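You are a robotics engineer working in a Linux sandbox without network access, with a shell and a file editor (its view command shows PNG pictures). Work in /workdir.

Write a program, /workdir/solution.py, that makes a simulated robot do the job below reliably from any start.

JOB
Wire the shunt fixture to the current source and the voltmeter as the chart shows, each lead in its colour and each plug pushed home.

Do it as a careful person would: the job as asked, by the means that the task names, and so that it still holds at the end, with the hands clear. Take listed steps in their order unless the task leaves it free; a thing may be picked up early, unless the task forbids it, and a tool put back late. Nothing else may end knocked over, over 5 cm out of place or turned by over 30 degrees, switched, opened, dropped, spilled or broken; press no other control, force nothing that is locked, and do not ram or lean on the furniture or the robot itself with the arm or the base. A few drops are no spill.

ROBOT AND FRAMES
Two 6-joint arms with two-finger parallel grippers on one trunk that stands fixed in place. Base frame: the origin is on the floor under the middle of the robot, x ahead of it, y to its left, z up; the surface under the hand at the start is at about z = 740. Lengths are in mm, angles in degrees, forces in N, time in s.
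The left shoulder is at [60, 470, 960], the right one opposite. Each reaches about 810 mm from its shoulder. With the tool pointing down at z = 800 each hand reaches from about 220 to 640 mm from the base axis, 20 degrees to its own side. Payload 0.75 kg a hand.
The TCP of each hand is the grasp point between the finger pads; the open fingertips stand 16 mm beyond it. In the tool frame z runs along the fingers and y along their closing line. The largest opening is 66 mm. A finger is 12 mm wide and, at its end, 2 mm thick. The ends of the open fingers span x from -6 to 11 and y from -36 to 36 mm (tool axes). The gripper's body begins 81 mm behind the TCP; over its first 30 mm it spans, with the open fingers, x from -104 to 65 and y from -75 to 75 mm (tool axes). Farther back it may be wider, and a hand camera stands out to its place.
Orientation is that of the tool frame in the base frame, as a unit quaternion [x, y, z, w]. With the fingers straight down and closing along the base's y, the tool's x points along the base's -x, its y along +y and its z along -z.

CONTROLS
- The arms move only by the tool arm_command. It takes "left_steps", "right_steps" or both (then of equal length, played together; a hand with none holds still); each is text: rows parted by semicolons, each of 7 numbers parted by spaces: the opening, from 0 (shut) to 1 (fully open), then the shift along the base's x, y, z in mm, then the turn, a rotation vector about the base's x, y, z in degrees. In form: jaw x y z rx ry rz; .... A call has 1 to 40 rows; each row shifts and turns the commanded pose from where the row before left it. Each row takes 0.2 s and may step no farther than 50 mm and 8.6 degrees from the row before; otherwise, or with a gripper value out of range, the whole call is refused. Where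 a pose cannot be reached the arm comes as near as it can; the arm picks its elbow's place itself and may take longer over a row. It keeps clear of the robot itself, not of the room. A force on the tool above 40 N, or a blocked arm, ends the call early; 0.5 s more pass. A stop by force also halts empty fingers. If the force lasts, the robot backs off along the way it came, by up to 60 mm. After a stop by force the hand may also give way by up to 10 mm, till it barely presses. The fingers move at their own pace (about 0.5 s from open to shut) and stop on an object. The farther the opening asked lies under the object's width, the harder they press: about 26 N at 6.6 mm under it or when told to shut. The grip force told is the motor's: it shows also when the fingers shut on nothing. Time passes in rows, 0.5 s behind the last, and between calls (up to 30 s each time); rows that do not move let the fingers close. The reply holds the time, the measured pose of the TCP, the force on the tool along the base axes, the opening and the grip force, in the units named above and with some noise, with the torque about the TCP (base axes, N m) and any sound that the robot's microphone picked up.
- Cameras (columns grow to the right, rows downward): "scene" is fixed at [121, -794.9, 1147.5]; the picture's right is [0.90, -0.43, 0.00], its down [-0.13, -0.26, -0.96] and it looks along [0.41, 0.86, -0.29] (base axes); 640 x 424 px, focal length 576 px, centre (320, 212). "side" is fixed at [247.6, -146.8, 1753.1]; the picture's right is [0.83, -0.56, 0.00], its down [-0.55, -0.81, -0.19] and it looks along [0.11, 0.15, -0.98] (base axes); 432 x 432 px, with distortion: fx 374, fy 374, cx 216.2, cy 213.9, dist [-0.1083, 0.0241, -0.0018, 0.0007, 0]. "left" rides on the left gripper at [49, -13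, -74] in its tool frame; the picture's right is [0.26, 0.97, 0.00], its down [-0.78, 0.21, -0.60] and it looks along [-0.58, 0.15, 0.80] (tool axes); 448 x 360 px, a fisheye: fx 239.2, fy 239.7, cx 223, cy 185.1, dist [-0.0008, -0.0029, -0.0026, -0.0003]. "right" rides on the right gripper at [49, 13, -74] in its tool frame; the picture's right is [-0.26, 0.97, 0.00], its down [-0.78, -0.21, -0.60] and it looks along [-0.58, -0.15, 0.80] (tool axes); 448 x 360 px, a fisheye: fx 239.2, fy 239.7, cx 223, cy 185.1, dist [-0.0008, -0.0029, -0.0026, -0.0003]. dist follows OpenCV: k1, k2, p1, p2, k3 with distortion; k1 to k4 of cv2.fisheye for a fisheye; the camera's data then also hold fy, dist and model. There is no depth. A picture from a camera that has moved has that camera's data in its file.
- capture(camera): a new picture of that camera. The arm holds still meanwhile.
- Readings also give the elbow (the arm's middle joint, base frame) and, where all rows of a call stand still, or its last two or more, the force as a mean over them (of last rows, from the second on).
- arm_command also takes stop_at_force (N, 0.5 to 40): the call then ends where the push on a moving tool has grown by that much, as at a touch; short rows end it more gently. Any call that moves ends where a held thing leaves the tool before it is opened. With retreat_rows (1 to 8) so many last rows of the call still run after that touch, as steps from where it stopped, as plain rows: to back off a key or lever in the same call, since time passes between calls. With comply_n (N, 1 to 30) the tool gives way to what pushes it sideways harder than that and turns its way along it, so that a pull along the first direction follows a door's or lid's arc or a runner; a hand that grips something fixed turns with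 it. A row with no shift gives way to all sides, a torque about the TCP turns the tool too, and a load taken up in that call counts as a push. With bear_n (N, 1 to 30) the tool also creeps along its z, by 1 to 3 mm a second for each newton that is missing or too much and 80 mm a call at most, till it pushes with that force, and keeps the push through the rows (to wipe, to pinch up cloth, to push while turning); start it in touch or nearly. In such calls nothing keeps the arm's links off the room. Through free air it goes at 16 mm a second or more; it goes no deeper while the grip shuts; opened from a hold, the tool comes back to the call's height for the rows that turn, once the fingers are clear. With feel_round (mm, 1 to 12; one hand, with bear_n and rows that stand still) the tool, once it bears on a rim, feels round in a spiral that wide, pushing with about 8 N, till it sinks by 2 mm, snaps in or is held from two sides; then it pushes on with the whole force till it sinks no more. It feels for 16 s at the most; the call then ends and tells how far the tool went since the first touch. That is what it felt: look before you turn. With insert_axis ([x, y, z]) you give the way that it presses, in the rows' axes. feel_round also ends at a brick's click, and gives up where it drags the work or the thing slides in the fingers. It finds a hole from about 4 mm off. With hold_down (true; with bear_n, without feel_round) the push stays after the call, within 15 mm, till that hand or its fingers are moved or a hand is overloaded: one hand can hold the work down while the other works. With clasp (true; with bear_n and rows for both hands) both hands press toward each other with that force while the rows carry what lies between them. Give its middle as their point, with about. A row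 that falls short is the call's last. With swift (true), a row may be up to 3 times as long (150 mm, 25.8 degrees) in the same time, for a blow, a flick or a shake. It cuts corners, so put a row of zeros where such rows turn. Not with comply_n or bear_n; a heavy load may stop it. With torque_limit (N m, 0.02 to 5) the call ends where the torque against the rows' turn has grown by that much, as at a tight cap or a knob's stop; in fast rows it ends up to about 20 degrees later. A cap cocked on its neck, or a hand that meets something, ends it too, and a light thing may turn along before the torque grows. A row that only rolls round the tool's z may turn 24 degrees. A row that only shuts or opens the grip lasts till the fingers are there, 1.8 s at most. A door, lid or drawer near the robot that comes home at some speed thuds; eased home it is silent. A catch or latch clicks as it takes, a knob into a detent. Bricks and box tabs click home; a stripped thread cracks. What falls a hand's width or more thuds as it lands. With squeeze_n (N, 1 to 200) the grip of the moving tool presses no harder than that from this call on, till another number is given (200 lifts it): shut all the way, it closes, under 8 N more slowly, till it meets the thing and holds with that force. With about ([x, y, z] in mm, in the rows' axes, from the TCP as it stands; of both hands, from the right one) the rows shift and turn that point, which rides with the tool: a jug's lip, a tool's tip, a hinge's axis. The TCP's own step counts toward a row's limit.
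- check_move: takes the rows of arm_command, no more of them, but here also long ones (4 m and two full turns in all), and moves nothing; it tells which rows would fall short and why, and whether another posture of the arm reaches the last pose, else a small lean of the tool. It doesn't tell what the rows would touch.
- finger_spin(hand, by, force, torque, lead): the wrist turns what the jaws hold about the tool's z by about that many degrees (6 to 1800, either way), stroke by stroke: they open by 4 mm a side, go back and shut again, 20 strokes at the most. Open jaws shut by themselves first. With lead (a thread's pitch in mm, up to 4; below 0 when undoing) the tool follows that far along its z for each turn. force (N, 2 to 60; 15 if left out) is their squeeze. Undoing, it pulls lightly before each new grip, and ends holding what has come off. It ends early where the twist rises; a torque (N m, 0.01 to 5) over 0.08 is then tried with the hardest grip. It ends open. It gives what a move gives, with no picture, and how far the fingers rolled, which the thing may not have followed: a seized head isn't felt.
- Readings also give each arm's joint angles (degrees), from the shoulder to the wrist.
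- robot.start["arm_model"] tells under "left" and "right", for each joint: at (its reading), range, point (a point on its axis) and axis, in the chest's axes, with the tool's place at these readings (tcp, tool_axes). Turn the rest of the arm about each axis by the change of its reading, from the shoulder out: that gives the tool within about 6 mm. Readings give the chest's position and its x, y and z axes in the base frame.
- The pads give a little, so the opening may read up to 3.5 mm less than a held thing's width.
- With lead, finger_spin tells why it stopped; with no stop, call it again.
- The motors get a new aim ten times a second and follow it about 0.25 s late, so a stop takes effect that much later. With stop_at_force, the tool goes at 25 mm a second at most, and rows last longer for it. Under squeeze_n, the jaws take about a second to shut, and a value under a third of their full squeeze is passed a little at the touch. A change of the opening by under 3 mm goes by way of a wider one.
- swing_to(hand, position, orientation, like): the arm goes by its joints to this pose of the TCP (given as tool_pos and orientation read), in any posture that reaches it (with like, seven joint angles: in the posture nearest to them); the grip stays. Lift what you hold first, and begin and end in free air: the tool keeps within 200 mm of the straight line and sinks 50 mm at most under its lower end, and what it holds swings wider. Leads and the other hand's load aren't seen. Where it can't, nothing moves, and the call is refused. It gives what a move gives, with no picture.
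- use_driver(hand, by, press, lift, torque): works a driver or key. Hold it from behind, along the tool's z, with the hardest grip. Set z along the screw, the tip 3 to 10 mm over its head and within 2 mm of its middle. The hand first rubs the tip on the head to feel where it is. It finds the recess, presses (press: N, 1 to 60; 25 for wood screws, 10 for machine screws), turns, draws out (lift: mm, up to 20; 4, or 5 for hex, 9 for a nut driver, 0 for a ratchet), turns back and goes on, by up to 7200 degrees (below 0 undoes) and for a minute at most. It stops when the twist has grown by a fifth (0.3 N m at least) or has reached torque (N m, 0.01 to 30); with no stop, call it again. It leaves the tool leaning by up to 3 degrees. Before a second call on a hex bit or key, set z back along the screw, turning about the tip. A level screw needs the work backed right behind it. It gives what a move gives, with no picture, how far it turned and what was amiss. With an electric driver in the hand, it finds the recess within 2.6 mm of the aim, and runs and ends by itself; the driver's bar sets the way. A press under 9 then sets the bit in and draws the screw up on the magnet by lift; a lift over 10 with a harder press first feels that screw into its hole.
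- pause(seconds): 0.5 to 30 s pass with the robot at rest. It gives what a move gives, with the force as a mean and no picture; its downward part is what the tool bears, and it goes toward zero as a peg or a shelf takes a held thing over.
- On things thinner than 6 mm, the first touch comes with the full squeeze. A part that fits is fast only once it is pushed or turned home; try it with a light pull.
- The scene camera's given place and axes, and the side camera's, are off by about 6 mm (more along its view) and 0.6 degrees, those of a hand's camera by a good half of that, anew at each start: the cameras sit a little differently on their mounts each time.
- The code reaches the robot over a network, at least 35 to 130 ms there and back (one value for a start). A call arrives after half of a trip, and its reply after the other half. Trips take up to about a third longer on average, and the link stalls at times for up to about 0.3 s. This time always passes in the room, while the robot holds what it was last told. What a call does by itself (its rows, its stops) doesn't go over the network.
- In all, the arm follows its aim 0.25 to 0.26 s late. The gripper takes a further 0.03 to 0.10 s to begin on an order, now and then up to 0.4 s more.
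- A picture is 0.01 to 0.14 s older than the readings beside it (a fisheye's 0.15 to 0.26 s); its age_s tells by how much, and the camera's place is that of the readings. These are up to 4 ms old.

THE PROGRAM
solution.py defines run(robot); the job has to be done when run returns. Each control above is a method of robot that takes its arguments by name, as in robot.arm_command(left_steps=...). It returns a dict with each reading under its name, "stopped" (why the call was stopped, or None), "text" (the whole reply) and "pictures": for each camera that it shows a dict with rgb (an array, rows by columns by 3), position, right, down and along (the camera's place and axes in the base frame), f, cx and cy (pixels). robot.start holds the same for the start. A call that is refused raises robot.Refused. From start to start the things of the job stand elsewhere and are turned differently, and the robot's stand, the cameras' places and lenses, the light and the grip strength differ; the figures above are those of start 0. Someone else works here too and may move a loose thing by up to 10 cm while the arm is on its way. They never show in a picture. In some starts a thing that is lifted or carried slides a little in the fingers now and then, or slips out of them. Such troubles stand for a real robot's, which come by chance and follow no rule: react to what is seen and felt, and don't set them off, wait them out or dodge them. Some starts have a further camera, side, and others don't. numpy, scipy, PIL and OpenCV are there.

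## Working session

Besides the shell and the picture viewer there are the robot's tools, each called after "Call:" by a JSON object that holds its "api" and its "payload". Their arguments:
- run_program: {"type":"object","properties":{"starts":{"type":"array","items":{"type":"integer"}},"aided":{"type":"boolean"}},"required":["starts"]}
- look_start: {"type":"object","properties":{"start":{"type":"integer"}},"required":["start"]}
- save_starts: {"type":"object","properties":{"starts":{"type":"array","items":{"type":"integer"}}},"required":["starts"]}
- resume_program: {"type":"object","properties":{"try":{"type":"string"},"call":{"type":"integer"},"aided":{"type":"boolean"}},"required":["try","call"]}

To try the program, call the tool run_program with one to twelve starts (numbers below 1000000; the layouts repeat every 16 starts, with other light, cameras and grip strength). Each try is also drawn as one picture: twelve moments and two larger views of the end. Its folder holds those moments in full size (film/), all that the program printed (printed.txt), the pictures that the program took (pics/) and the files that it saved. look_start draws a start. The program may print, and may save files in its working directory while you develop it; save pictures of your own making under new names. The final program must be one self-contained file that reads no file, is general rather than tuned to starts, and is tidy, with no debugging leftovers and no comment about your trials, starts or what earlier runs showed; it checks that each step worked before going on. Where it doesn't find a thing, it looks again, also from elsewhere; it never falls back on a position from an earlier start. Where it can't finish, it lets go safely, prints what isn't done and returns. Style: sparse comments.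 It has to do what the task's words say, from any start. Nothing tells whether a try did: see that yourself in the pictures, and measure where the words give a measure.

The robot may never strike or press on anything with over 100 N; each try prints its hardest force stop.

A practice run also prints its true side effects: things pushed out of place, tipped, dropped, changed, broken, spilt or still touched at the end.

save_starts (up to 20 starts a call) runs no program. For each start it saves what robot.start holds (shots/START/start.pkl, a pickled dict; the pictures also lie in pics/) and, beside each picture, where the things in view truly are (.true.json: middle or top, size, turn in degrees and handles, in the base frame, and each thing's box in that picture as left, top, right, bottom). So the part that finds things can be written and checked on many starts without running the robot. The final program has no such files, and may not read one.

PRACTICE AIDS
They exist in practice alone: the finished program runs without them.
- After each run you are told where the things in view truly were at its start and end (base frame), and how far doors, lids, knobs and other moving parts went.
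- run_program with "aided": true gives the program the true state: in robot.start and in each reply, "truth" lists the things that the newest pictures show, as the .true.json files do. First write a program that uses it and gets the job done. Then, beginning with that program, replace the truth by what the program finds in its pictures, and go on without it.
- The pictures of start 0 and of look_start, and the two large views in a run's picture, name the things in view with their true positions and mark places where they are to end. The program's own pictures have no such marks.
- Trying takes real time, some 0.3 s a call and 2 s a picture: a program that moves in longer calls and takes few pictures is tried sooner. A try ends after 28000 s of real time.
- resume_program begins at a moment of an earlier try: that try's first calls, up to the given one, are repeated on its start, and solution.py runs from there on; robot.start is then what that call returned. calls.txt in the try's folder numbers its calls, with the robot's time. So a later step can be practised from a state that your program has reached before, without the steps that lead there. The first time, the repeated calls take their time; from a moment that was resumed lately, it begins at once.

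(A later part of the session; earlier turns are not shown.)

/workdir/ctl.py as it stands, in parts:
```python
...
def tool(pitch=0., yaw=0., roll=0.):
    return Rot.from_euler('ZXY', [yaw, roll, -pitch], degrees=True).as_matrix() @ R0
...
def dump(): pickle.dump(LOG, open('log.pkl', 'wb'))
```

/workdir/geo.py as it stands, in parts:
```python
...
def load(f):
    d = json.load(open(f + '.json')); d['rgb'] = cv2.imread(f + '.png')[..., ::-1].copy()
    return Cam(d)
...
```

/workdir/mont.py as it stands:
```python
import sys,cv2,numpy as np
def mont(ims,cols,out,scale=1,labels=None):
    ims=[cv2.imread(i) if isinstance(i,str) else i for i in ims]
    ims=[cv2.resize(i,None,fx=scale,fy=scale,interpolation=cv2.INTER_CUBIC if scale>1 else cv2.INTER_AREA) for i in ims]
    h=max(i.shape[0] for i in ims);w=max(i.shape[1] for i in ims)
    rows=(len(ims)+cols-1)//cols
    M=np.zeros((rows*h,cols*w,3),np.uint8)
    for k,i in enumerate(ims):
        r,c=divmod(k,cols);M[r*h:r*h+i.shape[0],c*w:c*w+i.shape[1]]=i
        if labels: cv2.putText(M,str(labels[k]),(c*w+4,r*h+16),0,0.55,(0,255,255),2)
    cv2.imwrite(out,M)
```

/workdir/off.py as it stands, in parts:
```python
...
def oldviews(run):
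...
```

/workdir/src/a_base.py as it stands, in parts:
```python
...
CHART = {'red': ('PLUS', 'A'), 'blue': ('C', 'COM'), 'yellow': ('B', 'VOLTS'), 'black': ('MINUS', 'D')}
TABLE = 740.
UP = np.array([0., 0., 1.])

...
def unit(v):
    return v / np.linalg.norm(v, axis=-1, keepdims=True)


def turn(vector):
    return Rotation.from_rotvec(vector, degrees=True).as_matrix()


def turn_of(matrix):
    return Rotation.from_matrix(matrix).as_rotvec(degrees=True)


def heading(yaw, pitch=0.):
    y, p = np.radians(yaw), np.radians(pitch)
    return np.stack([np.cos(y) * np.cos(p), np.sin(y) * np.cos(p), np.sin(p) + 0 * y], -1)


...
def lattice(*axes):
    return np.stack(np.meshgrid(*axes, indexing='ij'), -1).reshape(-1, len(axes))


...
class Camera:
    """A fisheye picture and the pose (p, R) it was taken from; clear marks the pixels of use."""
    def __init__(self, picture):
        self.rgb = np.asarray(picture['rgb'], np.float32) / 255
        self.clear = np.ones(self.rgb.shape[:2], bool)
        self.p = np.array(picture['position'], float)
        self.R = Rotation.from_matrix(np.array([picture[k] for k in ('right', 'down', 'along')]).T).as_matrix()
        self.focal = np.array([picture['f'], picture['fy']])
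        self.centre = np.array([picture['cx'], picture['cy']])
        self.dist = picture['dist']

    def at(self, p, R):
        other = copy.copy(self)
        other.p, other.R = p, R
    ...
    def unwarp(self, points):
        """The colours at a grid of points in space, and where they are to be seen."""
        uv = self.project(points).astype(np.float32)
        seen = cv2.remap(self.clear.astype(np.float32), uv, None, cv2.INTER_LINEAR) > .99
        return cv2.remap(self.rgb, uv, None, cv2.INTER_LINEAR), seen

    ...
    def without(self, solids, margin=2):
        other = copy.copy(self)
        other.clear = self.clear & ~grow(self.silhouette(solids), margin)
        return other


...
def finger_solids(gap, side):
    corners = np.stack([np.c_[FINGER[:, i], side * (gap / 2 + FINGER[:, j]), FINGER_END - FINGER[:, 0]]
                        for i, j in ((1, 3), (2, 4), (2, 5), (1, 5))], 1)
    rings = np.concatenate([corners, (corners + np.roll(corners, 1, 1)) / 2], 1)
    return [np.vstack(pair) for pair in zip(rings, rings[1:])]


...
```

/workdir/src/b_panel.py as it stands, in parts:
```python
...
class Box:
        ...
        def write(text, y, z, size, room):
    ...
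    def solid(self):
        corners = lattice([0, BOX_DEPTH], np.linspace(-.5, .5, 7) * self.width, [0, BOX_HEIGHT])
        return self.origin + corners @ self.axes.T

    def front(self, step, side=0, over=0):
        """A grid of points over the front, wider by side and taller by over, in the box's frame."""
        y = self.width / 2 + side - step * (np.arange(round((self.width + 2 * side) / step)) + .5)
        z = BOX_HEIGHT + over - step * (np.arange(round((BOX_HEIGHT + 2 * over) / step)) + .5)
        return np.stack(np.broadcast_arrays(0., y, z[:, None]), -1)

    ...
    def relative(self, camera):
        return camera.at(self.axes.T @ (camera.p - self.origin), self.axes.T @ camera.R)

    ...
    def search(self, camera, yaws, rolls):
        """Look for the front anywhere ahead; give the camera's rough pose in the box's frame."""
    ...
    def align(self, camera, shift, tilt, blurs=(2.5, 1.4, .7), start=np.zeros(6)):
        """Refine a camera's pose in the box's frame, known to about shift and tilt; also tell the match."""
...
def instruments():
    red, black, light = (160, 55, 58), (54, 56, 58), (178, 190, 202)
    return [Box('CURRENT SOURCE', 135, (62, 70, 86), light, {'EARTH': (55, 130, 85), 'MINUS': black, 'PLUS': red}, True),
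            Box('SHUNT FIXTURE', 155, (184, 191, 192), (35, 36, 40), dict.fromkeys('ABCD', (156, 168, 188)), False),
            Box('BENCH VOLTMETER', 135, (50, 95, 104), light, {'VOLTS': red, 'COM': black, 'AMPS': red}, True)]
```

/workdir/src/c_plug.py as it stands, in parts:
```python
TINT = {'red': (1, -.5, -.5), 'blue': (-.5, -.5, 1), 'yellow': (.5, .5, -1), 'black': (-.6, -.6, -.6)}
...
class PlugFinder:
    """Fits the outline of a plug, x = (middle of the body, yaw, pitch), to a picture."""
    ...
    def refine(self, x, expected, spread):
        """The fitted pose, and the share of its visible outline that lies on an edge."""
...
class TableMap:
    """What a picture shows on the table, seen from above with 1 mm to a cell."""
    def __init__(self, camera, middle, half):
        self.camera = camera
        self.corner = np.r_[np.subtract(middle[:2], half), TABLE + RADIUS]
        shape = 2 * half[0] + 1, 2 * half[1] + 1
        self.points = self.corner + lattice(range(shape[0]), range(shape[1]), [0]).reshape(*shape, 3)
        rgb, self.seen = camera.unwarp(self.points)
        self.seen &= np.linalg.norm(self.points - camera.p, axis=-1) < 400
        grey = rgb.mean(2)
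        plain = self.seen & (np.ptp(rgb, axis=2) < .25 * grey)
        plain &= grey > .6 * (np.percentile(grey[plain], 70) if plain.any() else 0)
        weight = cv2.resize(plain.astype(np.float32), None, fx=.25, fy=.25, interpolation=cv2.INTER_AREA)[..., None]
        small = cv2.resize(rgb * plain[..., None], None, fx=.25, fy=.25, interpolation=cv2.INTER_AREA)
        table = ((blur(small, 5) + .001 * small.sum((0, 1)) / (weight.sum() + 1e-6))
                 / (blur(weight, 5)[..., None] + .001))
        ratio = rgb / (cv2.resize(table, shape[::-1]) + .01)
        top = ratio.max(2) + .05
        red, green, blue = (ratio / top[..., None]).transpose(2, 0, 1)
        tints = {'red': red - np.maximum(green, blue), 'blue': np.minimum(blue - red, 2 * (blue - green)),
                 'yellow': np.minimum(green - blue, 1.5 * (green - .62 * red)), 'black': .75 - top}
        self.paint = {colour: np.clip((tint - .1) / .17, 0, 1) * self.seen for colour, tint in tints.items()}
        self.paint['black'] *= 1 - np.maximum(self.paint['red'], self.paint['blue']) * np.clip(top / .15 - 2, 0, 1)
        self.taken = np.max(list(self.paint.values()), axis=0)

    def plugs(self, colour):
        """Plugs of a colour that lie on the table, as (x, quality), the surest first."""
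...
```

View /workdir/v/a.png

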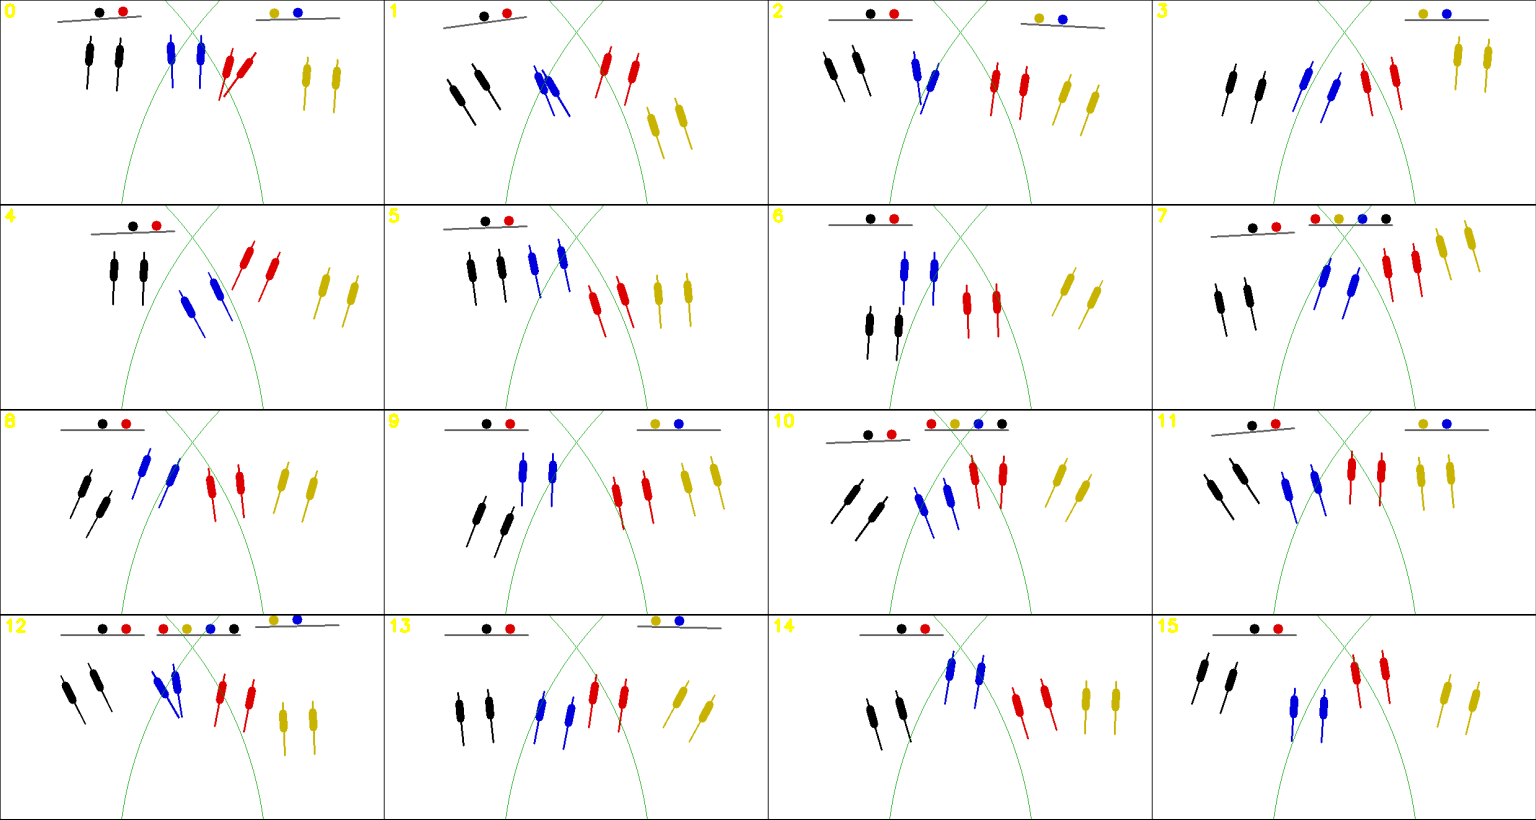

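```bash
cd /workdir; df -h . | tail -1; ls runs/008_start1 runs/008_start1/pics | head -20; python3 - <<'E'
from off import *
L=pickle.load(open('runs/007_start0/log.pkl','rb'));st=L[0][1]
print([k for k in st]); 
for e in L:
    if e[0]=='cmd': print({k:v for k,v in e[4].items() if k not in('truth',)});break
s='left';n=Camera(st['pictures'][s]);R=Rotation.from_quat(st[s+'_orientation']).as_matrix();n=n.at(R.T@(n.p-st[s+'_tool_pos']),R.T@n.R);D=[]
for e in L:
    if e[0]=='cmd': last=e[4]
    if e[0]=='cap':
        c=Camera(e[3]['pictures'][s]);Rt=c.R@n.R.T;pt=c.p-Rt@n.p
        D.append(np.r_[pt-last[s+'_tool_pos'],turn_of(Rt@Rotation.from_quat(last[s+'_orientation']).as_matrix().T)])
print(np.mean(D,0),np.std(D,0),np.abs(D).max(0))
print([t for t in e[3]['truth']][:3] if e[0]=='cap' else '')
E
```

```text
/dev/vda        252G  2.0G   80G   3% /
runs/008_start1:
calls.txt
film
film.png
log.pkl
out.txt
pics
printed.txt
solution.py

runs/008_start1/pics:
000_left.json
000_left.png
000_right.json
000_right.png
000_scene.json
000_scene.png
000_side.json
000_side.png
004_left.json
['stopped', 'text', 't', 'left_tool_pos', 'left_orientation', 'left_wrist_force', 'left_torque', 'left_finger_gap', 'left_grasp_force', 'left_joint angles', 'left_elbow', 'right_tool_pos', 'right_orientation', 'right_wrist_force', 'right_torque', 'right_finger_gap', 'right_grasp_force', 'right_joint angles', 'right_elbow', 'chest position', 'chest axes', 'truth', 'pictures', 'arm_model']
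{'stopped': None, 'text': "t: 3.0\nleft_tool_pos: [334.5, 112.2, 993.1]\nleft_orientation: [0.002, 1.0, 0.008, -0.004]\nleft_wrist_force: [0.1, -0.6, -0.7]\nleft_mean force: [-0.57, 0.64, -0.26]\nleft_torque: [-0.09, -0.04, -0.04]\nleft_finger_gap: 66.2\nleft_grasp_force: 0.1\nleft_joint angles: [52.5, 19.5, 0.0, 76.3, -0.1, 85.3, 52.3]\nleft_elbow: [155.7, 346.4, 1222.5]\nright_tool_pos: [298.8, -280.5, 956.1]\nright_orientation: [0.001, 1.0, 0.004, 0.001]\nright_wrist_force: [6.8, 5.3, 0.2]\nright_mean force: [5.8, 4.91, 0.72]\nright_torque: [-0.22, 0.11, 0.03]\nright_finger_gap: 66.2\nright_grasp_force: 0.0\nright_joint angles: [38.2, -6.7, 0.0, 118.1, 0.4, 68.3, 38.1]\nright_elbow: [80.3, -454.9, 1264.3]\nright joints allow a turn about the tool's z of: [130.0, -210.0]\nchest position: [-0.2, 0.1, 959.9]\nchest axes: [[1.0, 0.0, 0.0], [0.0, 1.0, 0.0], [0.0, 0.0, 1.0]]", 't': 3.0, 'left_tool_pos': [334.5, 112.2, 993.1], 'left_orientation': [0.002, 1.0, 0.008, -0.004], 'left_wrist_force': [0.1, -0.6, -0.7], 'left_mean force': [-0.57, 0.64, -0.26], 'left_torque': [-0.09, -0.04, -0.04], 'left_finger_gap': 66.2, 'left_grasp_force': 0.1, 'left_joint angles': [52.5, 19.5, 0.0, 76.3, -0.1, 85.3, 52.3], 'left_elbow': [155.7, 346.4, 1222.5], 'right_tool_pos': [298.8, -280.5, 956.1], 'right_orientation': [0.001, 1.0, 0.004, 0.001], 'right_wrist_force': [6.8, 5.3, 0.2], 'right_mean force': [5.8, 4.91, 0.72], 'right_torque': [-0.22, 0.11, 0.03], 'right_finger_gap': 66.2, 'right_grasp_force': 0.0, 'right_joint angles': [38.2, -6.7, 0.0, 118.1, 0.4, 68.3, 38.1], 'right_elbow': [80.3, -454.9, 1264.3], "right joints allow a turn about the tool's z of": [130.0, -210.0], 'chest position': [-0.2, 0.1, 959.9], 'chest axes': [[1.0, 0.0, 0.0], [0.0, 1.0, 0.0], [0.0, 0.0, 1.0]]}
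[-0.33  0.2   0.3   0.1  -0.06  0.01] [0.13 0.14 0.11 0.05 0.05 0.04] [0.54 0.49 0.61 0.19 0.15 0.09]
[{'name': 'red patch lead', 'centre': [337.0, -4.0, 745.0], 'corners': [[292.0, 54.0, 742.0], [271.0, 31.0, 742.0], [405.0, -68.0, 746.0], [405.0, -68.0, 746.0]], 'top_z': 750.0}, {'name': 'red banana plug', 'centre': [427.0, -61.0, 746.0], 'size': [12.0, 12.0, 56.0], 'yaw': 65.0, 'tilt': 90, 'foot_top_z': [740.0, 753.0]}, {'name': 'red banana plug', 'centre': [423.0, -87.0, 746.0], 'size': [12.0, 12.0, 56.0], 'yaw': 45.0, 'tilt': 90, 'foot_top_z': [740.0, 753.0]}]
```

```bash
cd /workdir; cat > src/d_arm.py <<'E'
class Setback(Exception):
    """A step did not work; the job goes on from a fresh look."""


class Chain:
    """Kinematics of an arm's six moving joints."""
    USED = [0, 1, 3, 4, 5, 6]

    def __init__(self, start, side):
        model = start['arm_model'][side]
        chest, axes = np.array(start['chest position']), np.array(start['chest axes'])
        self.zero, self.range = (np.array(model[k], float)[self.USED] for k in ('at', 'range'))
        self.points = chest + np.array(model['point'])[self.USED] @ axes
        self.axes = unit(np.array(model['axis'])[self.USED] @ axes)
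        self.tcp = chest + np.array(model['tcp']) @ axes
        self.tool = Rotation.from_matrix((np.array(model['tool_axes']) @ axes).T).as_matrix()

    def forward(self, q):
        """Position, axes and Jacobian (per degree) of the tool."""
        R, t, points, axes = np.eye(3), np.zeros(3), [], []
        for point, axis, step in zip(self.points, self.axes, turn(self.axes * (q - self.zero)[:, None])):
            points.append(R @ point + t)
            axes.append(R @ axis)
            R, t = R @ step, t + R @ (point - step @ point)
        p, axes = R @ self.tcp + t, np.array(axes)
        return p, R @ self.tool, np.hstack([np.radians(np.cross(axes, p - points)), axes]).T

    def inverse(self, p, R, q):
        for _ in range(40):
            at, axes, jacobian = self.forward(q)
            step = np.linalg.solve(jacobian, np.r_[p - at, turn_of(R @ axes.T)])
            q = q + step * min(1, 15 / (np.abs(step).max() + 1e-9))
            if np.abs(step).max() < 1e-3:
                break
        return q

    def slack(self, p, R):
        """How far the arm is from being stretched straight, with the tool there."""
        shoulder, elbow, wrist = self.points[[1, 2, 4]]
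        length = np.linalg.norm(elbow - shoulder) + np.linalg.norm(wrist - elbow)
        return length - np.linalg.norm(p + R @ self.tool.T @ (wrist - self.tcp) - shoulder, axis=-1)

    def reaches(self, p, R, slack):
        if self.slack(p, R) < slack:
            return False
        q = self.inverse(p, R, self.zero)
        return np.linalg.norm(self.forward(q)[0] - p) < 1 and np.all(np.abs(q - self.range.mean(1)) < np.ptp(self.range, axis=1) / 2 - 8)


class Arm:
    """An arm whose true joint angles are its readings q plus offset; aim is what it was last told."""
    PLAY = np.array([.14, .92, .3, .12, .12, .1])
    STIFFNESS = np.array([1.25, 5, 3, 1, 2.2, .17])

    def __init__(self, robot, side):
        self.robot, self.side, self.sign = robot, side, 1 if side == 'left' else -1
        self.chain = Chain(robot.start, side)
        self.offset, self.opening = np.zeros(6), OPEN
        self.read(robot.start)
        self.aim = self.q
        camera, (p, R) = Camera(robot.start['pictures'][side]), self.pose
        self.mount = camera.at(R.T @ (camera.p - p), R.T @ camera.R)

    def read(self, reply):
        p, quaternion, angles, self.gap = (reply[f'{self.side}_{name}'] for name in
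                                           ('tool_pos', 'orientation', 'joint angles', 'finger_gap'))
        self.q = self.chain.inverse(p, Rotation.from_quat(quaternion).as_matrix(), np.array(angles)[Chain.USED])
        self.force = np.array(reply.get(self.side + '_mean force', reply[self.side + '_wrist_force']))  #D

    @property
    def pose(self):
        return self.chain.forward(self.q + self.offset)[:2]

    def joints(self, p, R):
        return self.chain.inverse(p, R, self.q + self.offset) - self.offset

    def command(self, aim, still=2):
        (a, A, _), (b, B, _) = self.chain.forward(self.aim), self.chain.forward(aim)
        shift, twist, jaw = b - a, turn_of(B @ A.T), self.opening / OPEN
        count = int(max(np.linalg.norm(shift) / 25, np.linalg.norm(twist) / 6)) + 1
        rows = [[jaw, *shift / count, *twist / count]] * count + [[jaw] + [0] * 6] * still
        text = '; '.join(' '.join(f'{value:.4f}' for value in row) for row in rows)
        reply = self.robot.arm_command(**{self.side + '_steps': text})
        self.read(reply)
        self.aim = aim
        if reply['stopped']:
            self.aim = self.q
            raise Setback(f"the {self.side} arm was stopped: {reply['stopped']}")

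    def step(self, p, R):
        """One straight move, aimed beyond its goal by the joints' play."""
        before, (at, axes), goal = self.q, self.pose, self.joints(p, R)
        way = np.linalg.solve(self.chain.forward(goal)[2], np.r_[p - at, turn_of(R @ axes.T)])
        lag, play = self.aim - before, np.sign(way) * self.PLAY
        self.command(goal + lag + np.clip(np.abs(way) / .12, 0, 1) * (play - lag))
        lag = np.clip(self.aim - self.q, -self.PLAY, self.PLAY)
        self.aim = self.q + np.where(np.abs(self.q - before) > .2, play, lag)

    def move(self, p, R, within=8.):
        for _ in range(4):
            self.step(p, R)
            at, axes = self.pose
            if np.linalg.norm(at - p) < within and np.linalg.norm(turn_of(R @ axes.T)) < within + .7:
                return
        if np.linalg.norm(at - p) > within + 8:
            raise Setback(f'the {self.side} arm did not get where it was sent')

    def grip(self, opening):
        self.opening = opening
        self.command(self.aim, still=4)

    def camera_at(self, q):
        p, R, _ = self.chain.forward(q + self.offset)
        return self.mount.at(p + R @ self.mount.p, R @ self.mount.R)

    def look(self):
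        picture = Camera(self.robot.capture(camera=self.side)['pictures'][self.side])
        self.mount.rgb = picture.rgb
        fingers = finger_solids(self.gap, 1) + finger_solids(self.gap, -1)
        camera = self.camera_at(self.q)
        camera.clear = self.mount.without(fingers).clear
        return camera


def calibrate(arms, boxes, sightings):
    """Solve for the joints' offsets and the boxes' places from (arm, q, box, camera in the box's frame)."""
    spread, middle = np.tile([1.2, .5, .9, 2.6, 1.8, 3.6], 2), UP * 50

    def misfit(x):
        for arm, offset in zip(arms, x[:12].reshape(2, 6)):
            arm.offset = offset
        for box, place in zip(boxes, x[12:].reshape(-1, 3)):
            box.origin, box.yaw = np.r_[place[:2], TABLE], place[2]
        rows = [x[:12] / spread / 2]
        for arm, q, box, seen in sightings:
            camera = box.relative(arm.camera_at(q))
            R, noise = camera.R @ seen.R.T, np.linalg.norm(seen.p - middle) / 400
            rows += [(camera.p + R @ (middle - seen.p) - middle) / noise, turn_of(R) / (.7 * noise)]
        return np.concatenate(rows)

    guess = np.concatenate([arm.offset for arm in arms] + [[*box.origin[:2], box.yaw] for box in boxes])
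    return np.abs(misfit(least_squares(misfit, guess, loss='soft_l1').x)[12:]).reshape(-1, 6).max(1)


E
python3 - <<'E'
s=open('/workdir/src/a_base.py').read()
s=s.replace("TABLE = 740.\n","TABLE, OPEN = 740., 66.\n")
s=s.replace("""        self.clear = np.ones(self.rgb.shape[:2], bool)
""","")
s=s.replace("""        self.dist = picture['dist']
""","""        self.dist = picture['dist']
        v, u = np.indices(self.rgb.shape[:2])
        self.clear = np.hypot(u - picture['cx'], v - picture['cy']) < 1.015 * picture['f']
""")
open('/workdir/src/a_base.py','w').write(s)
E
cat > t25.py <<'E'
from off import *
from types import SimpleNamespace as NS
out={}
for run in [f'008_start{k}' for k in (1,2,4,6,9,12)]:
    vs,B,st,M=oldviews(run);boxes=instruments();arms={s:Arm(NS(start=st),s) for s in M};S=[]
    for s in M: arms[s].mount=M[s][1]
    for i in range(3): boxes[i].origin,boxes[i].yaw=B[i]
    for c in vs:
        if c.tag not in('survey','panel'): continue
        for i in B:
            b=boxes[i];tr=b.relative(c)
            if abs(tr.p[1])>70 or tr.unwarp(b.front(2.))[1].mean()<.5: continue
            r=b.search(c,(b.yaw,),(-4,0,4));r,m=b.align(r,15,6);r,m=b.align(r,30,10,(.7,))
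            if m>.85: S.append((arms[c.side],c.q,b,r))
    res=calibrate(list(arms.values()),boxes,S)
    print(run,res.round(1),[a.offset for a in arms.values()],[np.r_[(b.origin-B[i][0])[:2],b.yaw-B[i][1]] for i,b in enumerate(boxes)])
    V=[]
    for c in vs:
        k=arms[c.side].camera_at(c.q);c.p,c.R=k.p,k.R;c.chain=None;V.append(c)
    out[run]=V,boxes
pickle.dump(out,open('cal.pkl','wb'))
E
time python3 t25.py
```

```text
008_start1 [0.2 0.5 0.5 0.6 0.6 1.  0.7 0.7 0.6 0.7 0.8 0.9 0.4 0.5] [array([ 0.08,  0.12, -0.02,  0.6 , -2.07,  2.51]), array([ 0.78,  0.47, -0.54, -3.91,  0.28,  2.43])] [array([ 4.28, -5.78, -0.34]), array([ 3.07, -4.51, -0.34]), array([ 2.49, -4.18, -0.29])]
008_start2 [0.5 0.9 0.7 0.7 0.9 1.  1.1 0.9 0.9 0.4 1.1 0.8 0.5 0.9] [array([-0.56, -0.16,  0.18,  0.27,  1.04, -1.46]), array([ 2.96,  1.11, -1.28, -7.21, -1.67,  3.84])] [array([-2.22,  6.02,  0.62]), array([0.19, 5.7 , 1.04]), array([4.01, 6.1 , 1.36])]
008_start4 [0.6 0.3 1.4 0.3 0.5 0.6 0.6 0.9 0.8] [array([-0.12, -0.23,  0.22, -0.08, -2.5 ,  0.13]), array([ 1.14,  0.19, -0.17, -2.64, -3.44,  6.33])] [array([ 9.18,  2.62, -0.05]), array([9.72, 1.97, 0.06]), array([9.74, 2.34, 0.32])]
008_start6 [0.7 0.9 0.2 1.2 0.9 0.7 0.8 0.8 0.5 0.6 0.9 0.8 0.3 1. ] [array([-0.9 , -0.43,  0.7 ,  1.3 ,  1.76,  2.06]), array([ 1.41,  0.24, -0.17, -2.59, -0.3 , -7.05])] [array([-6.94,  4.39,  0.45]), array([-4.45,  4.01,  0.59]), array([-2.32,  4.27,  0.63])]
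008_start9 [0.4 1.  0.6 0.7 0.9 0.6 0.8 0.7 0.6 1.2 0.6 0.7 0.4 0.4] [array([ 1.33,  0.01,  0.12, -3.16, -0.48, -2.12]), array([-0.26,  0.77, -0.88, -0.79,  2.88, -0.27])] [array([-3.75,  2.  , -0.49]), array([-3.67,  1.62, -0.16]), array([-3.7 ,  2.17, -0.25])]
008_start12 [0.2 0.7 1.  1.3 0.7 0.9 0.9 0.4 0.3 0.7 0.4 0.4 0.6] [array([ 0.65,  0.16, -0.23,  0.2 , -1.04, -0.06]), array([-0.29,  0.18, -0.03, -0.77,  1.74, -2.82])] [array([-1.44, -3.75, -0.87]), array([-2.41, -4.15, -0.52]), array([-3.77, -4.08, -0.93])]
real	2m1.186s
user	2m22.894s
sys	0m4.131s
```

```bash
cd /workdir; cat > t26.py <<'E'
from off import *
D=pickle.load(open('cal.pkl','rb'));ims=[];t0=time.time()
COL={'red':(0,0,255),'blue':(255,0,0),'yellow':(0,200,200),'black':(0,255,0)}
for run,(V,boxes) in D.items():
    T={}
    for c in V:
        for t in c.truth or []:
            if 'banana' in t['name']: T[(t['name'].split()[0],*t['centre'])]=t
    for c in V:
        if c.tag!='survey' or abs(c.p[1])<50: continue
        c=c.without([b.solid() for b in boxes])
        m=TableMap(c,(380,0),(150,330));im=(c.unwarp(m.points)[0][...,::-1]*255*np.where(m.seen,1,.4)[...,None]).astype(np.uint8).copy();o=[]
        for col in TINT:
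            for x,q in m.plugs(col):
                E=[(x[:3]+4*heading(x[3])-t['centre'],(x[3]-t['yaw'])%180-90) for k,t in T.items() if k[0]==col];e=min(E,key=lambda e:np.linalg.norm(e[0]))
                o.append('%s %.2f (%.0f %.0f %.0f %.0f)'%(col[:3],q,*e[0],e[1]))
                P=lambda p:tuple(int(v) for v in (p-m.corner)[1::-1])
                cv2.arrowedLine(im,P(x[:3]),P(x[:3]+45*heading(x[3])),COL[col],1)
        print(run,c.side,*o);ims.append(im[::-1,::-1].copy())
print(time.time()-t0)
mont(ims,3,'v/a.png',.8)
E
python3 t26.py
```

```text
008_start1 left red 0.97 (5 -6 -1 -5) red 0.96 (6 -6 -1 -4) red 0.50 (-81 20 -1 3) blu 0.99 (7 -4 -3 -2) blu 0.90 (7 -4 -3 -2) blu 0.46 (-49 -29 -1 -8) bla 0.59 (1 -7 -1 -1) bla 0.58 (-3 -8 0 -0)
008_start1 right red 0.94 (7 -3 -2 3) red 0.85 (7 -4 -2 1) blu 0.87 (6 -1 -1 2) blu 0.79 (6 -1 -1 4) blu 0.55 (-27 -26 -0 2) yel 0.92 (5 -4 -1 -1) bla 0.68 (-75 -471 -0 -39) bla 0.67 (-38 -475 -1 -31) bla 0.62 (14 -482 -1 -42)
008_start2 left red 0.98 (5 3 -2 -4) red 0.54 (-28 13 0 -13) blu 0.99 (4 4 -2 -0) blu 0.98 (3 3 -2 -0) yel 0.51 (85 467 0 77) yel 0.48 (33 466 -0 -85) bla 0.63 (-10 2 0 0) bla 0.48 (-17 -1 -0 1)
008_start2 right red 0.99 (7 4 -2 2) red 0.90 (6 6 -2 3) red 0.47 (-58 -224 -0 13) blu 0.94 (3 8 -1 5) blu 0.87 (3 7 -2 5) yel 0.98 (9 1 -1 -1) yel 0.91 (8 2 -1 0) bla 0.78 (73 -492 -1 -26) bla 0.64 (-84 -477 -0 -23) bla 0.62 (-19 -482 -1 -33) bla 0.52 (32 -486 1 -15)
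008_start4 left red 0.95 (12 -0 -1 -3) red 0.94 (13 -0 -1 -5) red 0.49 (-44 32 -1 -8) red 0.48 (-35 28 -0 -9) blu 0.93 (12 1 -2 1) blu 0.91 (12 1 -1 -2) bla 0.55 (-4 2 -0 0) bla 0.49 (3 2 -1 1)
008_start4 right red 0.98 (14 2 -2 3) red 0.92 (15 1 -2 1) red 0.50 (-50 34 -1 -4) blu 0.97 (13 4 -2 1) blu 0.95 (13 4 -1 0) blu 0.48 (-51 -24 -1 -5) yel 0.98 (13 0 -1 -2) yel 0.97 (14 1 -1 -1) yel 0.57 (-104 31 0 11) yel 0.48 (-93 41 -0 -9) bla 0.91 (13 2 -0 5) bla 0.80 (-5 -4 -1 14) bla 0.75 (-44 -5 -1 11)
008_start6 left red 0.91 (-1 1 -3 -2) red 0.70 (-2 3 -0 -1) blu 1.00 (-2 3 -2 -1) blu 0.88 (-2 3 -2 -1) blu 0.48 (-94 8 -0 -4) yel 0.58 (124 468 0 49) bla 0.60 (-22 5 -1 -5)
008_start6 right red 0.94 (-1 5 -2 3) red 0.94 (1 5 -3 3) blu 0.97 (-0 7 -2 5) blu 0.93 (-1 8 -2 7) yel 0.96 (1 1 -1 -1) yel 0.93 (1 1 -2 0) bla 0.76 (3 -410 0 -4) bla 0.67 (157 -431 0 -19) bla 0.62 (97 -419 0 1) bla 0.56 (32 -413 -1 -5)
008_start9 left red 0.90 (1 -1 -3 -3) red 0.82 (-1 1 -1 -3) blu 1.00 (0 2 -2 -1) blu 0.91 (1 1 -2 -2) yel 0.53 (58 466 0 18) yel 0.49 (54 471 0 45) yel 0.46 (-1 471 -0 51) bla 0.83 (-0 2 -1 1)
008_start9 right red 0.94 (0 3 -2 0) red 0.94 (1 3 -2 2) blu 0.92 (1 6 -1 7) blu 0.91 (1 5 -1 5) yel 0.98 (-0 2 -1 -3) yel 0.93 (0 2 -2 -3) yel 0.53 (-147 -29 0 -4) bla 0.72 (73 -432 -0 12) bla 0.71 (11 -425 -1 20) bla 0.54 (40 -427 -1 6)
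008_start12 left red 0.97 (1 -5 -1 -5) red 0.93 (0 -5 -1 -6) blu 0.98 (2 -4 -2 -4) blu 0.98 (2 -3 -3 -3) yel 0.62 (112 435 0 56) yel 0.46 (59 435 -0 71) bla 0.61 (-3 -4 -1 -1) bla 0.53 (-7 -6 -1 -1)
008_start12 right red 0.97 (1 -3 -2 1) red 0.90 (1 -2 -2 3) blu 0.93 (2 -1 -2 4) blu 0.92 (1 -1 -1 2) blu 0.48 (-52 -5 -1 14) yel 0.94 (-0 -4 -3 -1) yel 0.90 (-1 -4 -2 -1) yel 0.56 (-40 -0 -0 -1) bla 0.68 (-17 -482 -0 -34) bla 0.64 (-94 -473 -0 -32) bla 0.56 (-49 -477 -1 -37)
26.8253231048584
```

View /workdir/v/a.png

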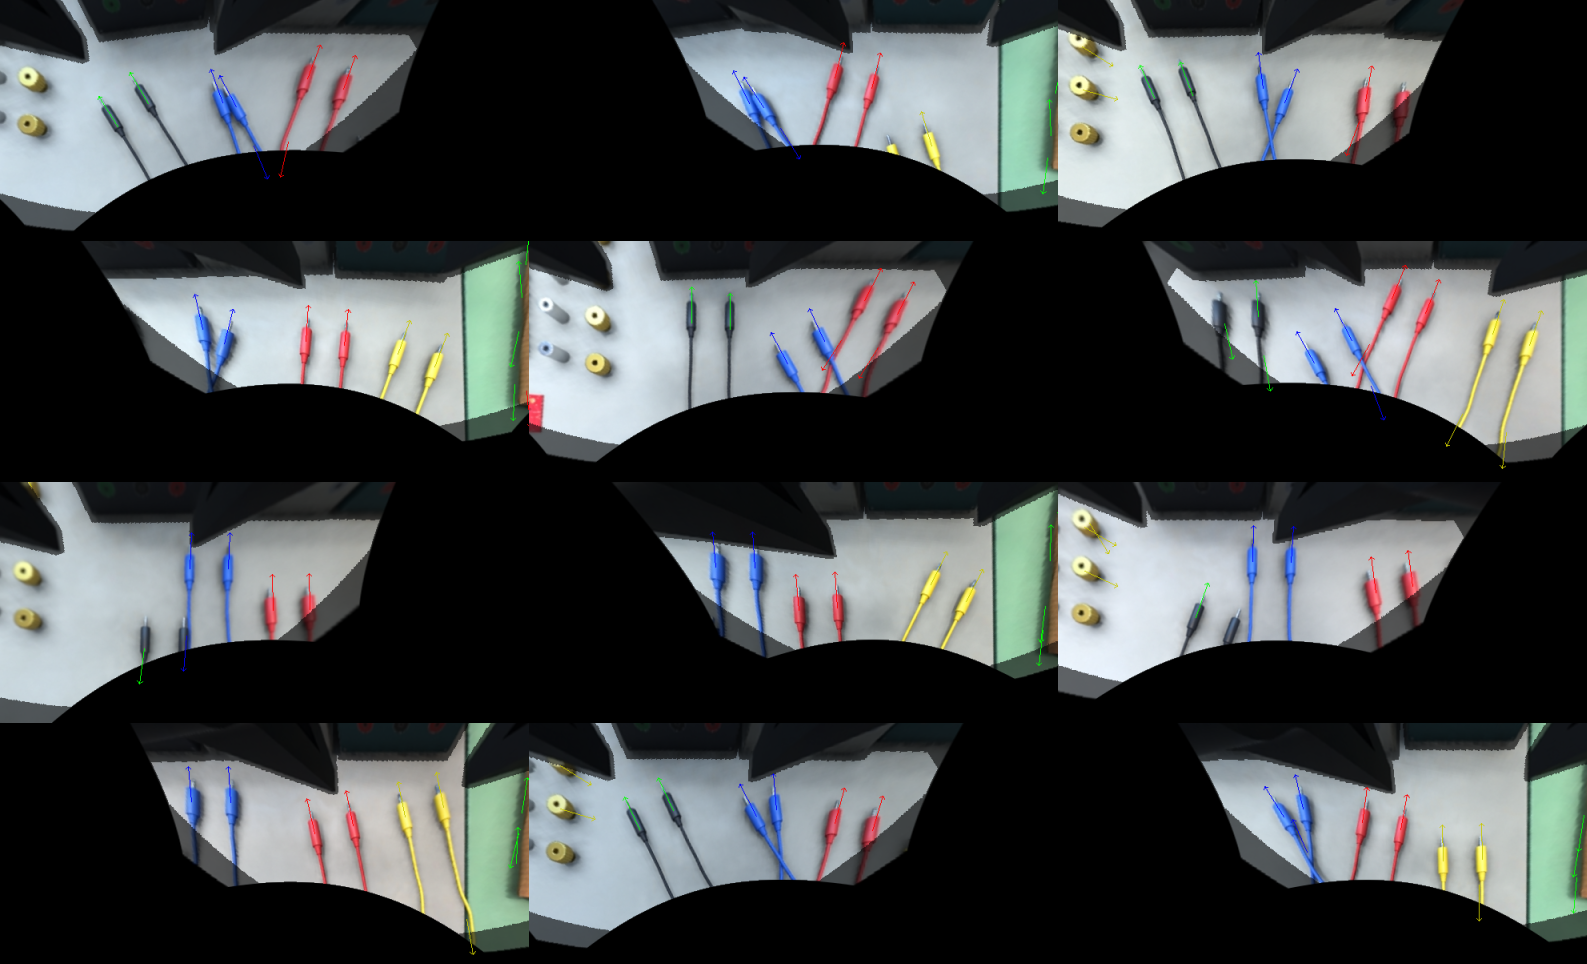

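```bash
cd /workdir; cat > t27.py <<'E'
from off import *
D=pickle.load(open('cal.pkl','rb'));ims=[]
for run,(V,boxes) in D.items():
    c=[c for c in V if c.tag=='survey' and c.p[1]>50][0]
    T=[t for t in c.truth if t['name']=='black banana plug'];mid=np.mean([t['centre'] for t in T],0).round()
    m=TableMap(c,mid,(60,60));im=(c.unwarp(m.points)[0][::-1,::-1,::-1]*255).astype(np.uint8)
    ims+=[im,cv2.cvtColor((m.paint['black'][::-1,::-1]*255).astype(np.uint8),8)]
mont(ims,6,'v/a.png',2)
E
python3 t27.py
```

```text
(no output)
```

View /workdir/v/a.png

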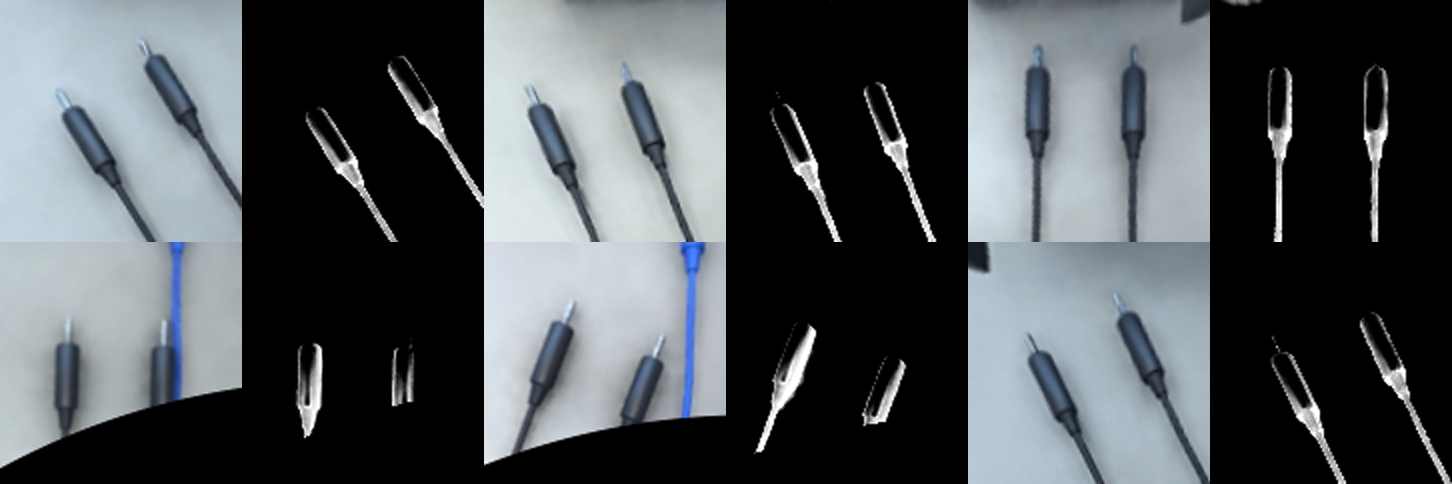

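```bash
cd /workdir; sed -i 's/^        top = ratio.max(2) + .05/        self.ratio = ratio  #D\n&/' src/c_plug.py; cat > t28.py <<'E'
from off import *
D=pickle.load(open('cal.pkl','rb'));S={}
for run,(V,boxes) in D.items():
  for c in V:
    if c.tag!='survey': continue
    m=TableMap(c,(380,0),(150,330))
    for col in TINT:
        for x,q in m.plugs(col):
            if col=='black':
                if x[1]<50 or x[1]>250 or abs(x[3])>60: continue
                x,q=PlugFinder(c,col).refine(PlugFinder(c,col).search(x,lattice(np.arange(-4,16.),np.arange(-6,7.),[0],[-6,-3,0,3,6],[0])),x,(20,20,1.5,15,3))
            if q<.85: continue
            o=(m.points-x[:3])@turn([0,0,x[3]])
            for nm,k in (('core',(abs(o[...,0])<13)&(abs(o[...,1])<2.5)),('flank',(abs(o[...,0])<13)&(abs(abs(o[...,1])-4.2)<.8)),('shade',(abs(o[...,0])<13)&(abs(abs(o[...,1])-9.5)<1)),('cable',(abs(o[...,0]+38)<5)&(abs(o[...,1])<1))):
                S.setdefault((col,nm),[]).append(m.ratio[k&m.seen])
for k in sorted(S):
    r=np.vstack(S[k]);t=r.max(1)+.05;R,G,B=(r/t[:,None]).T;P=lambda v:np.percentile(v,[3,25,50,75,97])
    print(k,len(S[k]),'top',P(t),'b-r',P(B-R),'b-g',P(B-G),'r-g',P(R-G))
E
python3 t28.py
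```

```text
('black', 'cable') 11 top [0.3  0.36 0.43 0.57 0.86] b-r [0.01 0.04 0.11 0.16 0.21] b-g [0.   0.03 0.06 0.09 0.12] r-g [-0.1  -0.06 -0.04 -0.01  0.  ]
('black', 'core') 11 top [0.36 0.49 0.59 0.68 0.75] b-r [0.   0.16 0.24 0.26 0.28] b-g [0.02 0.11 0.14 0.15 0.16] r-g [-0.13 -0.11 -0.09 -0.05  0.02]
('black', 'flank') 11 top [0.26 0.31 0.43 0.64 0.75] b-r [0.07 0.16 0.2  0.24 0.28] b-g [0.05 0.11 0.13 0.14 0.16] r-g [-0.13 -0.1  -0.08 -0.05 -0.02]
('black', 'shade') 11 top [0.33 0.61 0.9  1.05 1.09] b-r [-0.02 -0.01  0.    0.02  0.07] b-g [-0.01 -0.    0.    0.01  0.04] r-g [-0.03 -0.01 -0.    0.    0.01]
('blue', 'cable') 47 top [0.82 1.12 1.21 1.28 1.38] b-r [0.52 0.6  0.63 0.65 0.69] b-g [0.34 0.41 0.43 0.46 0.49] r-g [-0.22 -0.21 -0.2  -0.18 -0.15]
('blue', 'core') 47 top [1.16 1.3  1.39 1.44 1.52] b-r [0.46 0.57 0.61 0.66 0.72] b-g [0.25 0.36 0.4  0.44 0.49] r-g [-0.25 -0.23 -0.22 -0.2  -0.17]
('blue', 'flank') 47 top [1.   1.15 1.22 1.29 1.38] b-r [0.46 0.62 0.7  0.72 0.76] b-g [0.28 0.42 0.48 0.5  0.53] r-g [-0.24 -0.23 -0.22 -0.21 -0.15]
('blue', 'shade') 47 top [0.56 0.81 0.96 1.02 1.15] b-r [-0.01  0.    0.02  0.09  0.74] b-g [-0.01  0.    0.01  0.07  0.51] r-g [-0.22 -0.02 -0.01  0.    0.01]
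('red', 'cable') 45 top [0.92 1.14 1.21 1.26 1.34] b-r [-0.61 -0.59 -0.57 -0.54 -0.46] b-g [0.03 0.04 0.04 0.05 0.05] r-g [0.51 0.58 0.61 0.63 0.65]
('red', 'core') 45 top [1.28 1.37 1.41 1.45 1.5 ] b-r [-0.64 -0.58 -0.52 -0.47 -0.41] b-g [0.03 0.06 0.07 0.08 0.1 ] r-g [0.49 0.55 0.59 0.64 0.7 ]
('red', 'flank') 45 top [1.04 1.15 1.21 1.27 1.35] b-r [-0.68 -0.63 -0.57 -0.53 -0.41] b-g [0.03 0.04 0.05 0.07 0.09] r-g [0.46 0.6  0.64 0.68 0.71]
('red', 'shade') 45 top [0.63 0.8  0.93 1.   1.1 ] b-r [-0.42 -0.04 -0.01  0.    0.02] b-g [-0.01 -0.   -0.    0.01  0.04] r-g [-0.01 -0.    0.    0.04  0.46]
('yellow', 'cable') 29 top [1.08 1.29 1.35 1.41 1.5 ] b-r [-0.6  -0.54 -0.5  -0.44 -0.3 ] b-g [-0.55 -0.5  -0.47 -0.41 -0.27] r-g [0.01 0.03 0.03 0.05 0.07]
('yellow', 'core') 29 top [1.29 1.41 1.45 1.48 1.6 ] b-r [-0.66 -0.57 -0.51 -0.46 -0.36] b-g [-0.6  -0.52 -0.48 -0.43 -0.34] r-g [-0.    0.02  0.03  0.05  0.08]
('yellow', 'flank') 29 top [1.25 1.33 1.38 1.42 1.51] b-r [-0.71 -0.64 -0.59 -0.54 -0.42] b-g [-0.63 -0.57 -0.54 -0.49 -0.39] r-g [0.02 0.04 0.06 0.07 0.11]
('yellow', 'shade') 29 top [0.62 0.77 0.93 1.04 1.14] b-r [-0.67 -0.28 -0.07 -0.02 -0.  ] b-g [-0.6  -0.26 -0.05 -0.01  0.  ] r-g [-0.    0.01  0.01  0.03  0.07]
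```

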